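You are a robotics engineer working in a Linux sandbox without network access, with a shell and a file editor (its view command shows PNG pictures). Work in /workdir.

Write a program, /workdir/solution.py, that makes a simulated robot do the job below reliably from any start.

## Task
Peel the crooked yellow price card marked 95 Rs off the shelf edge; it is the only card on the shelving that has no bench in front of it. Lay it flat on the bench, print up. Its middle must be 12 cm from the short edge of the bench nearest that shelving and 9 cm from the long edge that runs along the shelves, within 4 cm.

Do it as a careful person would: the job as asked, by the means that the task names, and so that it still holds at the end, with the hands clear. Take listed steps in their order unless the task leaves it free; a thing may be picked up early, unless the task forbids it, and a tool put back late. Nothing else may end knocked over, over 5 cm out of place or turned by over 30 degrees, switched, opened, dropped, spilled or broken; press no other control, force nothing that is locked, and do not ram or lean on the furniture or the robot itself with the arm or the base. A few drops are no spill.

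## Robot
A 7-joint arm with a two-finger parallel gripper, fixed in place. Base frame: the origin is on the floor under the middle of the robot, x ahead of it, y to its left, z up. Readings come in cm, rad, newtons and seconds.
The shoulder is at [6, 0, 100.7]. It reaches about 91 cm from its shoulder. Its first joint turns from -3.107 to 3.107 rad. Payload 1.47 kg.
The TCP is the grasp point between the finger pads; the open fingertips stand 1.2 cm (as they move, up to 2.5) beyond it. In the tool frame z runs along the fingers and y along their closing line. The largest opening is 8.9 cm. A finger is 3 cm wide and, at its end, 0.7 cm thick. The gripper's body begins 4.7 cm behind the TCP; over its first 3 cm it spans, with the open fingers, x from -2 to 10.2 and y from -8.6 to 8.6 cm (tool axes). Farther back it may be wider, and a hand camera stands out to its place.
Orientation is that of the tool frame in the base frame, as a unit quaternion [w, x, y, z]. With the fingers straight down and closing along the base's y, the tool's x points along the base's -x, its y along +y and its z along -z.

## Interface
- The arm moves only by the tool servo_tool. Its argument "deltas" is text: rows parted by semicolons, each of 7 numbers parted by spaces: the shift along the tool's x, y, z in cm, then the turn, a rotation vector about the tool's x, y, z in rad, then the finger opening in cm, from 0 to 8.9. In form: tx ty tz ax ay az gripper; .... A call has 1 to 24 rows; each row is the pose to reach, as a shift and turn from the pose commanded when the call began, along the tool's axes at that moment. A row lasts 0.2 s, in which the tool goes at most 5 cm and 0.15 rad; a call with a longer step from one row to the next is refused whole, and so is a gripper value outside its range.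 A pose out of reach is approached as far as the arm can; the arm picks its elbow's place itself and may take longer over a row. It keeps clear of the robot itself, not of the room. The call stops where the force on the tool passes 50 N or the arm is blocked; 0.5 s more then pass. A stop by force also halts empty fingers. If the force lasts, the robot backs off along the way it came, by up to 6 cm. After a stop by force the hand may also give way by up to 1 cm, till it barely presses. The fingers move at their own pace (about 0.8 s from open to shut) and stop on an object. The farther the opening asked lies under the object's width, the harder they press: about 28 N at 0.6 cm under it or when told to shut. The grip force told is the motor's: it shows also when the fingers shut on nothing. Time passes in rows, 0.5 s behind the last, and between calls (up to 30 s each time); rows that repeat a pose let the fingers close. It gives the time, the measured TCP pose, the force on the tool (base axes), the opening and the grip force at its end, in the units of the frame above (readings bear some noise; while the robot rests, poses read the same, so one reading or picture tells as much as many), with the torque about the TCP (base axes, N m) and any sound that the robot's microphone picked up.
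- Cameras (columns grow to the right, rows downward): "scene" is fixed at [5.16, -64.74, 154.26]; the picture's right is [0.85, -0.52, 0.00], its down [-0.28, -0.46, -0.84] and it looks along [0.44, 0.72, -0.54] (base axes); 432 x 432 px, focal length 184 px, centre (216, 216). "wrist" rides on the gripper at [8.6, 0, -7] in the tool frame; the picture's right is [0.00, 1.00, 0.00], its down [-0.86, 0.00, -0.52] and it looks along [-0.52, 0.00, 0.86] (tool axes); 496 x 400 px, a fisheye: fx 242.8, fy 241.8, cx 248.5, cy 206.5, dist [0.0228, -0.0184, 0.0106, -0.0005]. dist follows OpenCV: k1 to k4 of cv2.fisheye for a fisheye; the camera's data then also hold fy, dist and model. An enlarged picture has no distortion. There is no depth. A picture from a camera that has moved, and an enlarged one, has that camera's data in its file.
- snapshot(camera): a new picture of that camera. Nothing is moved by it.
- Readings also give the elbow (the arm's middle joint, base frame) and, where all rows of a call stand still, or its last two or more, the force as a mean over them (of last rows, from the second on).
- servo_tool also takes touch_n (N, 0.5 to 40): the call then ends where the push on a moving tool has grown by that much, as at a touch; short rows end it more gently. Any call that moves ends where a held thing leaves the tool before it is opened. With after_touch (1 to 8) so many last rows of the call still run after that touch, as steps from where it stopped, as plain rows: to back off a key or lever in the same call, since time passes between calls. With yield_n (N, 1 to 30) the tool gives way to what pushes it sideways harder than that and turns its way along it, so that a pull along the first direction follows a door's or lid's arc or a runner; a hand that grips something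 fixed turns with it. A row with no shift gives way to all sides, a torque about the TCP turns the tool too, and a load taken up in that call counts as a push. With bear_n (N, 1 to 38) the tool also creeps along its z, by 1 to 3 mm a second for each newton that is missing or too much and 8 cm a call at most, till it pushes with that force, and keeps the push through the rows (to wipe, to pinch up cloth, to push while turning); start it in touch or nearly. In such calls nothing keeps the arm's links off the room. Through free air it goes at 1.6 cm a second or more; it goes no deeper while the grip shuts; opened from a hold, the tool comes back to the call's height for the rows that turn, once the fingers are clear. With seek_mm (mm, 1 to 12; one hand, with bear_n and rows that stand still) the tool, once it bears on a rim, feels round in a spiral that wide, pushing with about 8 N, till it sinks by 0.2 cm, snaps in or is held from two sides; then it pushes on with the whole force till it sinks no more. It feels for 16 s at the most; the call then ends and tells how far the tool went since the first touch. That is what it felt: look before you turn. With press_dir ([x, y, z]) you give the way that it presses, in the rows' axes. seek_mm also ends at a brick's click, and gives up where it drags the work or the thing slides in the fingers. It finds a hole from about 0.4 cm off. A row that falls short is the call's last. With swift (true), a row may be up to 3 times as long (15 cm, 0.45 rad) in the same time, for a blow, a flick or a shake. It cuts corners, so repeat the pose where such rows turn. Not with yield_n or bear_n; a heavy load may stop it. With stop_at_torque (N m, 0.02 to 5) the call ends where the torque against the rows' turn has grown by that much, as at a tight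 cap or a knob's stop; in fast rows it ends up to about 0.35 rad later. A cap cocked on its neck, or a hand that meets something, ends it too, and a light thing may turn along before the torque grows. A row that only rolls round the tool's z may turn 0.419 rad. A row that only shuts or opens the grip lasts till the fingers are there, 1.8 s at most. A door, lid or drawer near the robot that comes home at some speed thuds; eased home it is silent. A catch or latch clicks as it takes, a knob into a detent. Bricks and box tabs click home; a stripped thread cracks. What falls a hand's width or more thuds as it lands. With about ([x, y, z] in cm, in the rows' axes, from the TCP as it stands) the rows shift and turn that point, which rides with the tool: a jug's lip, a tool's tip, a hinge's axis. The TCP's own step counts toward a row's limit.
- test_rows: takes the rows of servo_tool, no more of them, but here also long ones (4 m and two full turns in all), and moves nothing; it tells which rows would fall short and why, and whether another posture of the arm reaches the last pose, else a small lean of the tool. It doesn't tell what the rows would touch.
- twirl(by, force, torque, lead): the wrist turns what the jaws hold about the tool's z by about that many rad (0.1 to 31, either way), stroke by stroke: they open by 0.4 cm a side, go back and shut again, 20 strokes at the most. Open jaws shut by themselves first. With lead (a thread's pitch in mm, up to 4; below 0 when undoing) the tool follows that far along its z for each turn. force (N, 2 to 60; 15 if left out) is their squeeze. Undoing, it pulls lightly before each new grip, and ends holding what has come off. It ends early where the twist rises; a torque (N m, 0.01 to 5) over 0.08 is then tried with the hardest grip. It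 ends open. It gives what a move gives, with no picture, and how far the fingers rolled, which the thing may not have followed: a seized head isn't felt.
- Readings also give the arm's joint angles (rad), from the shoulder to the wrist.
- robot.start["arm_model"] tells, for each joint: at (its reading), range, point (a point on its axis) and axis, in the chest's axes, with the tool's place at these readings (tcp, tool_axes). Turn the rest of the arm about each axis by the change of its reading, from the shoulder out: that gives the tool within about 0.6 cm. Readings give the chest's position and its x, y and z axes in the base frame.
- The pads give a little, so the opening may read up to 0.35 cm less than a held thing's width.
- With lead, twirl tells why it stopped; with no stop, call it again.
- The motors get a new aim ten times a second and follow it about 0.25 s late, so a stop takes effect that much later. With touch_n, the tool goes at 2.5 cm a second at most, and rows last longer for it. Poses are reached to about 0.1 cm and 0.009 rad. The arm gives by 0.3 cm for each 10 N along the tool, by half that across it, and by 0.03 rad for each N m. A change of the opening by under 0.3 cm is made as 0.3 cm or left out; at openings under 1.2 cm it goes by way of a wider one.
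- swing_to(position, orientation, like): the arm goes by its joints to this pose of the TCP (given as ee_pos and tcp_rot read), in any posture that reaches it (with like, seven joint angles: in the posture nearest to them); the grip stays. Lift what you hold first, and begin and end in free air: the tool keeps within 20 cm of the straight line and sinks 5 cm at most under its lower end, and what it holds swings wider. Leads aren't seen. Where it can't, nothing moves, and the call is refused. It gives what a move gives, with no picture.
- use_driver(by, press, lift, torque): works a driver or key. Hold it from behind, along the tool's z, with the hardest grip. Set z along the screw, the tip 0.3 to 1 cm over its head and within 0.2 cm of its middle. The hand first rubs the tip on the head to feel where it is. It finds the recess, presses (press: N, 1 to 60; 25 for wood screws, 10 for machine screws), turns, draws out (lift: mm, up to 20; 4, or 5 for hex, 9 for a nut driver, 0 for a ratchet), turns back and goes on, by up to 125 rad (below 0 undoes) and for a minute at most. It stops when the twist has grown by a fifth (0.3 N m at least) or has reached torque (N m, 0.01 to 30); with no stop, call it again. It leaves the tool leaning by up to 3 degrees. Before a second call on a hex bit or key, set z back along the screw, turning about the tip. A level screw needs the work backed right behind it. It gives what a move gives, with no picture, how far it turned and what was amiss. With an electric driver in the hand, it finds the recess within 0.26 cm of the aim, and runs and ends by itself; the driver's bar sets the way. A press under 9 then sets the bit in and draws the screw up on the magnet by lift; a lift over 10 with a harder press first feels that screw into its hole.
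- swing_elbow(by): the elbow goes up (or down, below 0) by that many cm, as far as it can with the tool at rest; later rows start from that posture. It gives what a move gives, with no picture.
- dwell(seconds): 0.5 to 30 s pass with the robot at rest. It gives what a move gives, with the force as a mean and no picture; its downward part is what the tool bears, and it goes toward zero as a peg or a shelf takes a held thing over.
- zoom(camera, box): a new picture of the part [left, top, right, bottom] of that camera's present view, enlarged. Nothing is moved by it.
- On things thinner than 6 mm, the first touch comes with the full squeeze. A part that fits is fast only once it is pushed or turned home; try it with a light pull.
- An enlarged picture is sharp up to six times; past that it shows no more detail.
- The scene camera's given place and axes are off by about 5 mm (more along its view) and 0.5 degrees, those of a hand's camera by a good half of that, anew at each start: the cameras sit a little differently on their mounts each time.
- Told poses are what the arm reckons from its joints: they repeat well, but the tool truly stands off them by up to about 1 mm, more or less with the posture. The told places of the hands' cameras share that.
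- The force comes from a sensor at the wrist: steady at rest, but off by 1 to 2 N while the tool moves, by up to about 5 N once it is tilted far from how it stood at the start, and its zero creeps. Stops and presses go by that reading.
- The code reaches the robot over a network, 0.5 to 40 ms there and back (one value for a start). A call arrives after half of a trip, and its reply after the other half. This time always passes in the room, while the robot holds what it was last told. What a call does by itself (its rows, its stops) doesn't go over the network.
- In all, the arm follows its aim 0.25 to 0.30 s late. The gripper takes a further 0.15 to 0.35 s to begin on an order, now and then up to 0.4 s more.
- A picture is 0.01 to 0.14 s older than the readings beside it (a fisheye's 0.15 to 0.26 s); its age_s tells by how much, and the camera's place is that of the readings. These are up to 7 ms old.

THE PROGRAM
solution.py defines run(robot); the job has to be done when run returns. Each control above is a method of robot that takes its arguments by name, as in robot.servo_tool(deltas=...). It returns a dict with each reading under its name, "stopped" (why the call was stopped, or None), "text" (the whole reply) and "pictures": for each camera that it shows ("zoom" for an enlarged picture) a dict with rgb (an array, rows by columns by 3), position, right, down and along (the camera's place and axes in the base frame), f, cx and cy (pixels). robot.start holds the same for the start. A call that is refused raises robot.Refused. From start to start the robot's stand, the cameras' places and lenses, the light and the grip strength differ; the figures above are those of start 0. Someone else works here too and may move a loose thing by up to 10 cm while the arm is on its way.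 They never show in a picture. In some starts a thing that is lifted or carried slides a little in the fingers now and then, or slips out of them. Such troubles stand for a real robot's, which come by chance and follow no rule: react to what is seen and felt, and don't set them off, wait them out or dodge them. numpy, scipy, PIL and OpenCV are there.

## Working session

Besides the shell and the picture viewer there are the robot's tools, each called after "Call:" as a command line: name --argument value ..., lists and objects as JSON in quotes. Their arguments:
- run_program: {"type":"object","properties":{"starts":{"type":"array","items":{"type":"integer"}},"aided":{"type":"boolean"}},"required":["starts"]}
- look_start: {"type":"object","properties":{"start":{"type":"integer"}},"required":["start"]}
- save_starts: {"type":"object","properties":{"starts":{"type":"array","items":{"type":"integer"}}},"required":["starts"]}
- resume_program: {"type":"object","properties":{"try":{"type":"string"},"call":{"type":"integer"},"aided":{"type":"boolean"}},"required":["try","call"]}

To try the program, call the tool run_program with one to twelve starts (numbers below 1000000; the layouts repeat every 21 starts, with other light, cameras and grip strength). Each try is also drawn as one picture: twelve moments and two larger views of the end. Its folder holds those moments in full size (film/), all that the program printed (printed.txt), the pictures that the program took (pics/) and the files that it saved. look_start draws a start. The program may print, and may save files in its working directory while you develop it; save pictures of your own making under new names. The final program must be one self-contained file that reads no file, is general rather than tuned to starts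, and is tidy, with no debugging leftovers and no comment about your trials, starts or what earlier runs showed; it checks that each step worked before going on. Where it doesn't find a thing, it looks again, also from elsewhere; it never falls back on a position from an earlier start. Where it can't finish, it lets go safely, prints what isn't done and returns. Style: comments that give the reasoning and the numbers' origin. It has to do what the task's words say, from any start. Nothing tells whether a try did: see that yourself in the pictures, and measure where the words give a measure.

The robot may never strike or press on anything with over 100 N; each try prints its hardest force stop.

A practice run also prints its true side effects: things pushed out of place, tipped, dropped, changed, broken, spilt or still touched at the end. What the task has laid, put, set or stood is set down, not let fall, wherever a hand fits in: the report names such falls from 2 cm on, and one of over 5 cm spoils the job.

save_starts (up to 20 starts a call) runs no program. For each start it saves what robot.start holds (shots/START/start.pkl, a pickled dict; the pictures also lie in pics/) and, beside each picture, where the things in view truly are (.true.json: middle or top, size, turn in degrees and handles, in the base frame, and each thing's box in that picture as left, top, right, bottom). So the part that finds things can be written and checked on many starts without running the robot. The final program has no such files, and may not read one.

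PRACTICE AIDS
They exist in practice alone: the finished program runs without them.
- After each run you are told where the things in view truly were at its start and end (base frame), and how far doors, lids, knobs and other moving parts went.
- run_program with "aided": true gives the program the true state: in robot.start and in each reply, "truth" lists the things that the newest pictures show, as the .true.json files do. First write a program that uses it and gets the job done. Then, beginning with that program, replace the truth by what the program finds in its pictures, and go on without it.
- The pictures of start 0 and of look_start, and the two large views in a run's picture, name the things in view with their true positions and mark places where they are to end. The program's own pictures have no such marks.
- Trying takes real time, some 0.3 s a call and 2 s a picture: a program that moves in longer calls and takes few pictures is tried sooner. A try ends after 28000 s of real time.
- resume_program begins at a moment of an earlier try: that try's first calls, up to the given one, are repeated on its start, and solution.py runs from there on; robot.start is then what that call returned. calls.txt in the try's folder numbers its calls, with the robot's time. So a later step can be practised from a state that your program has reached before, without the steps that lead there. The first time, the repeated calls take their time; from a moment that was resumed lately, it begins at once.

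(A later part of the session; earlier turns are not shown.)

View /workdir/dev/m.png

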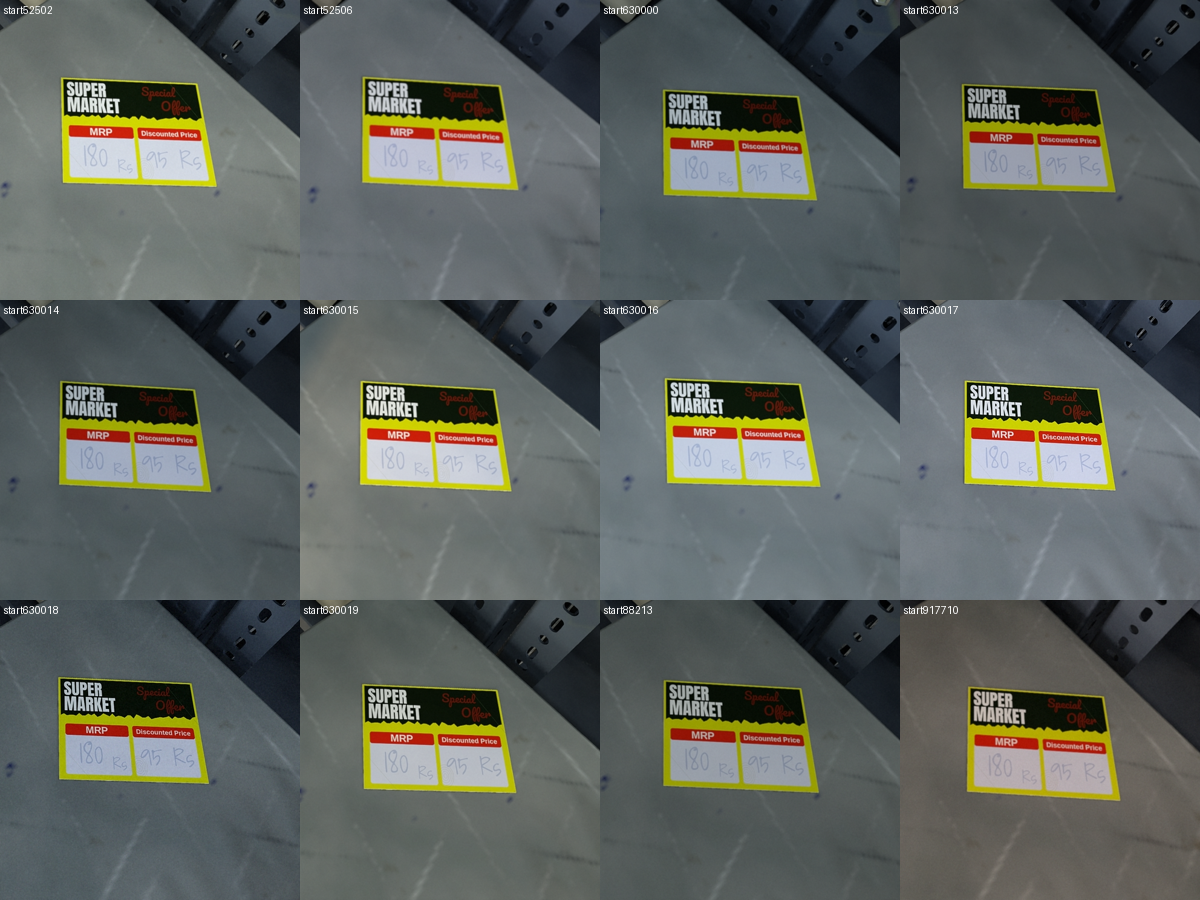

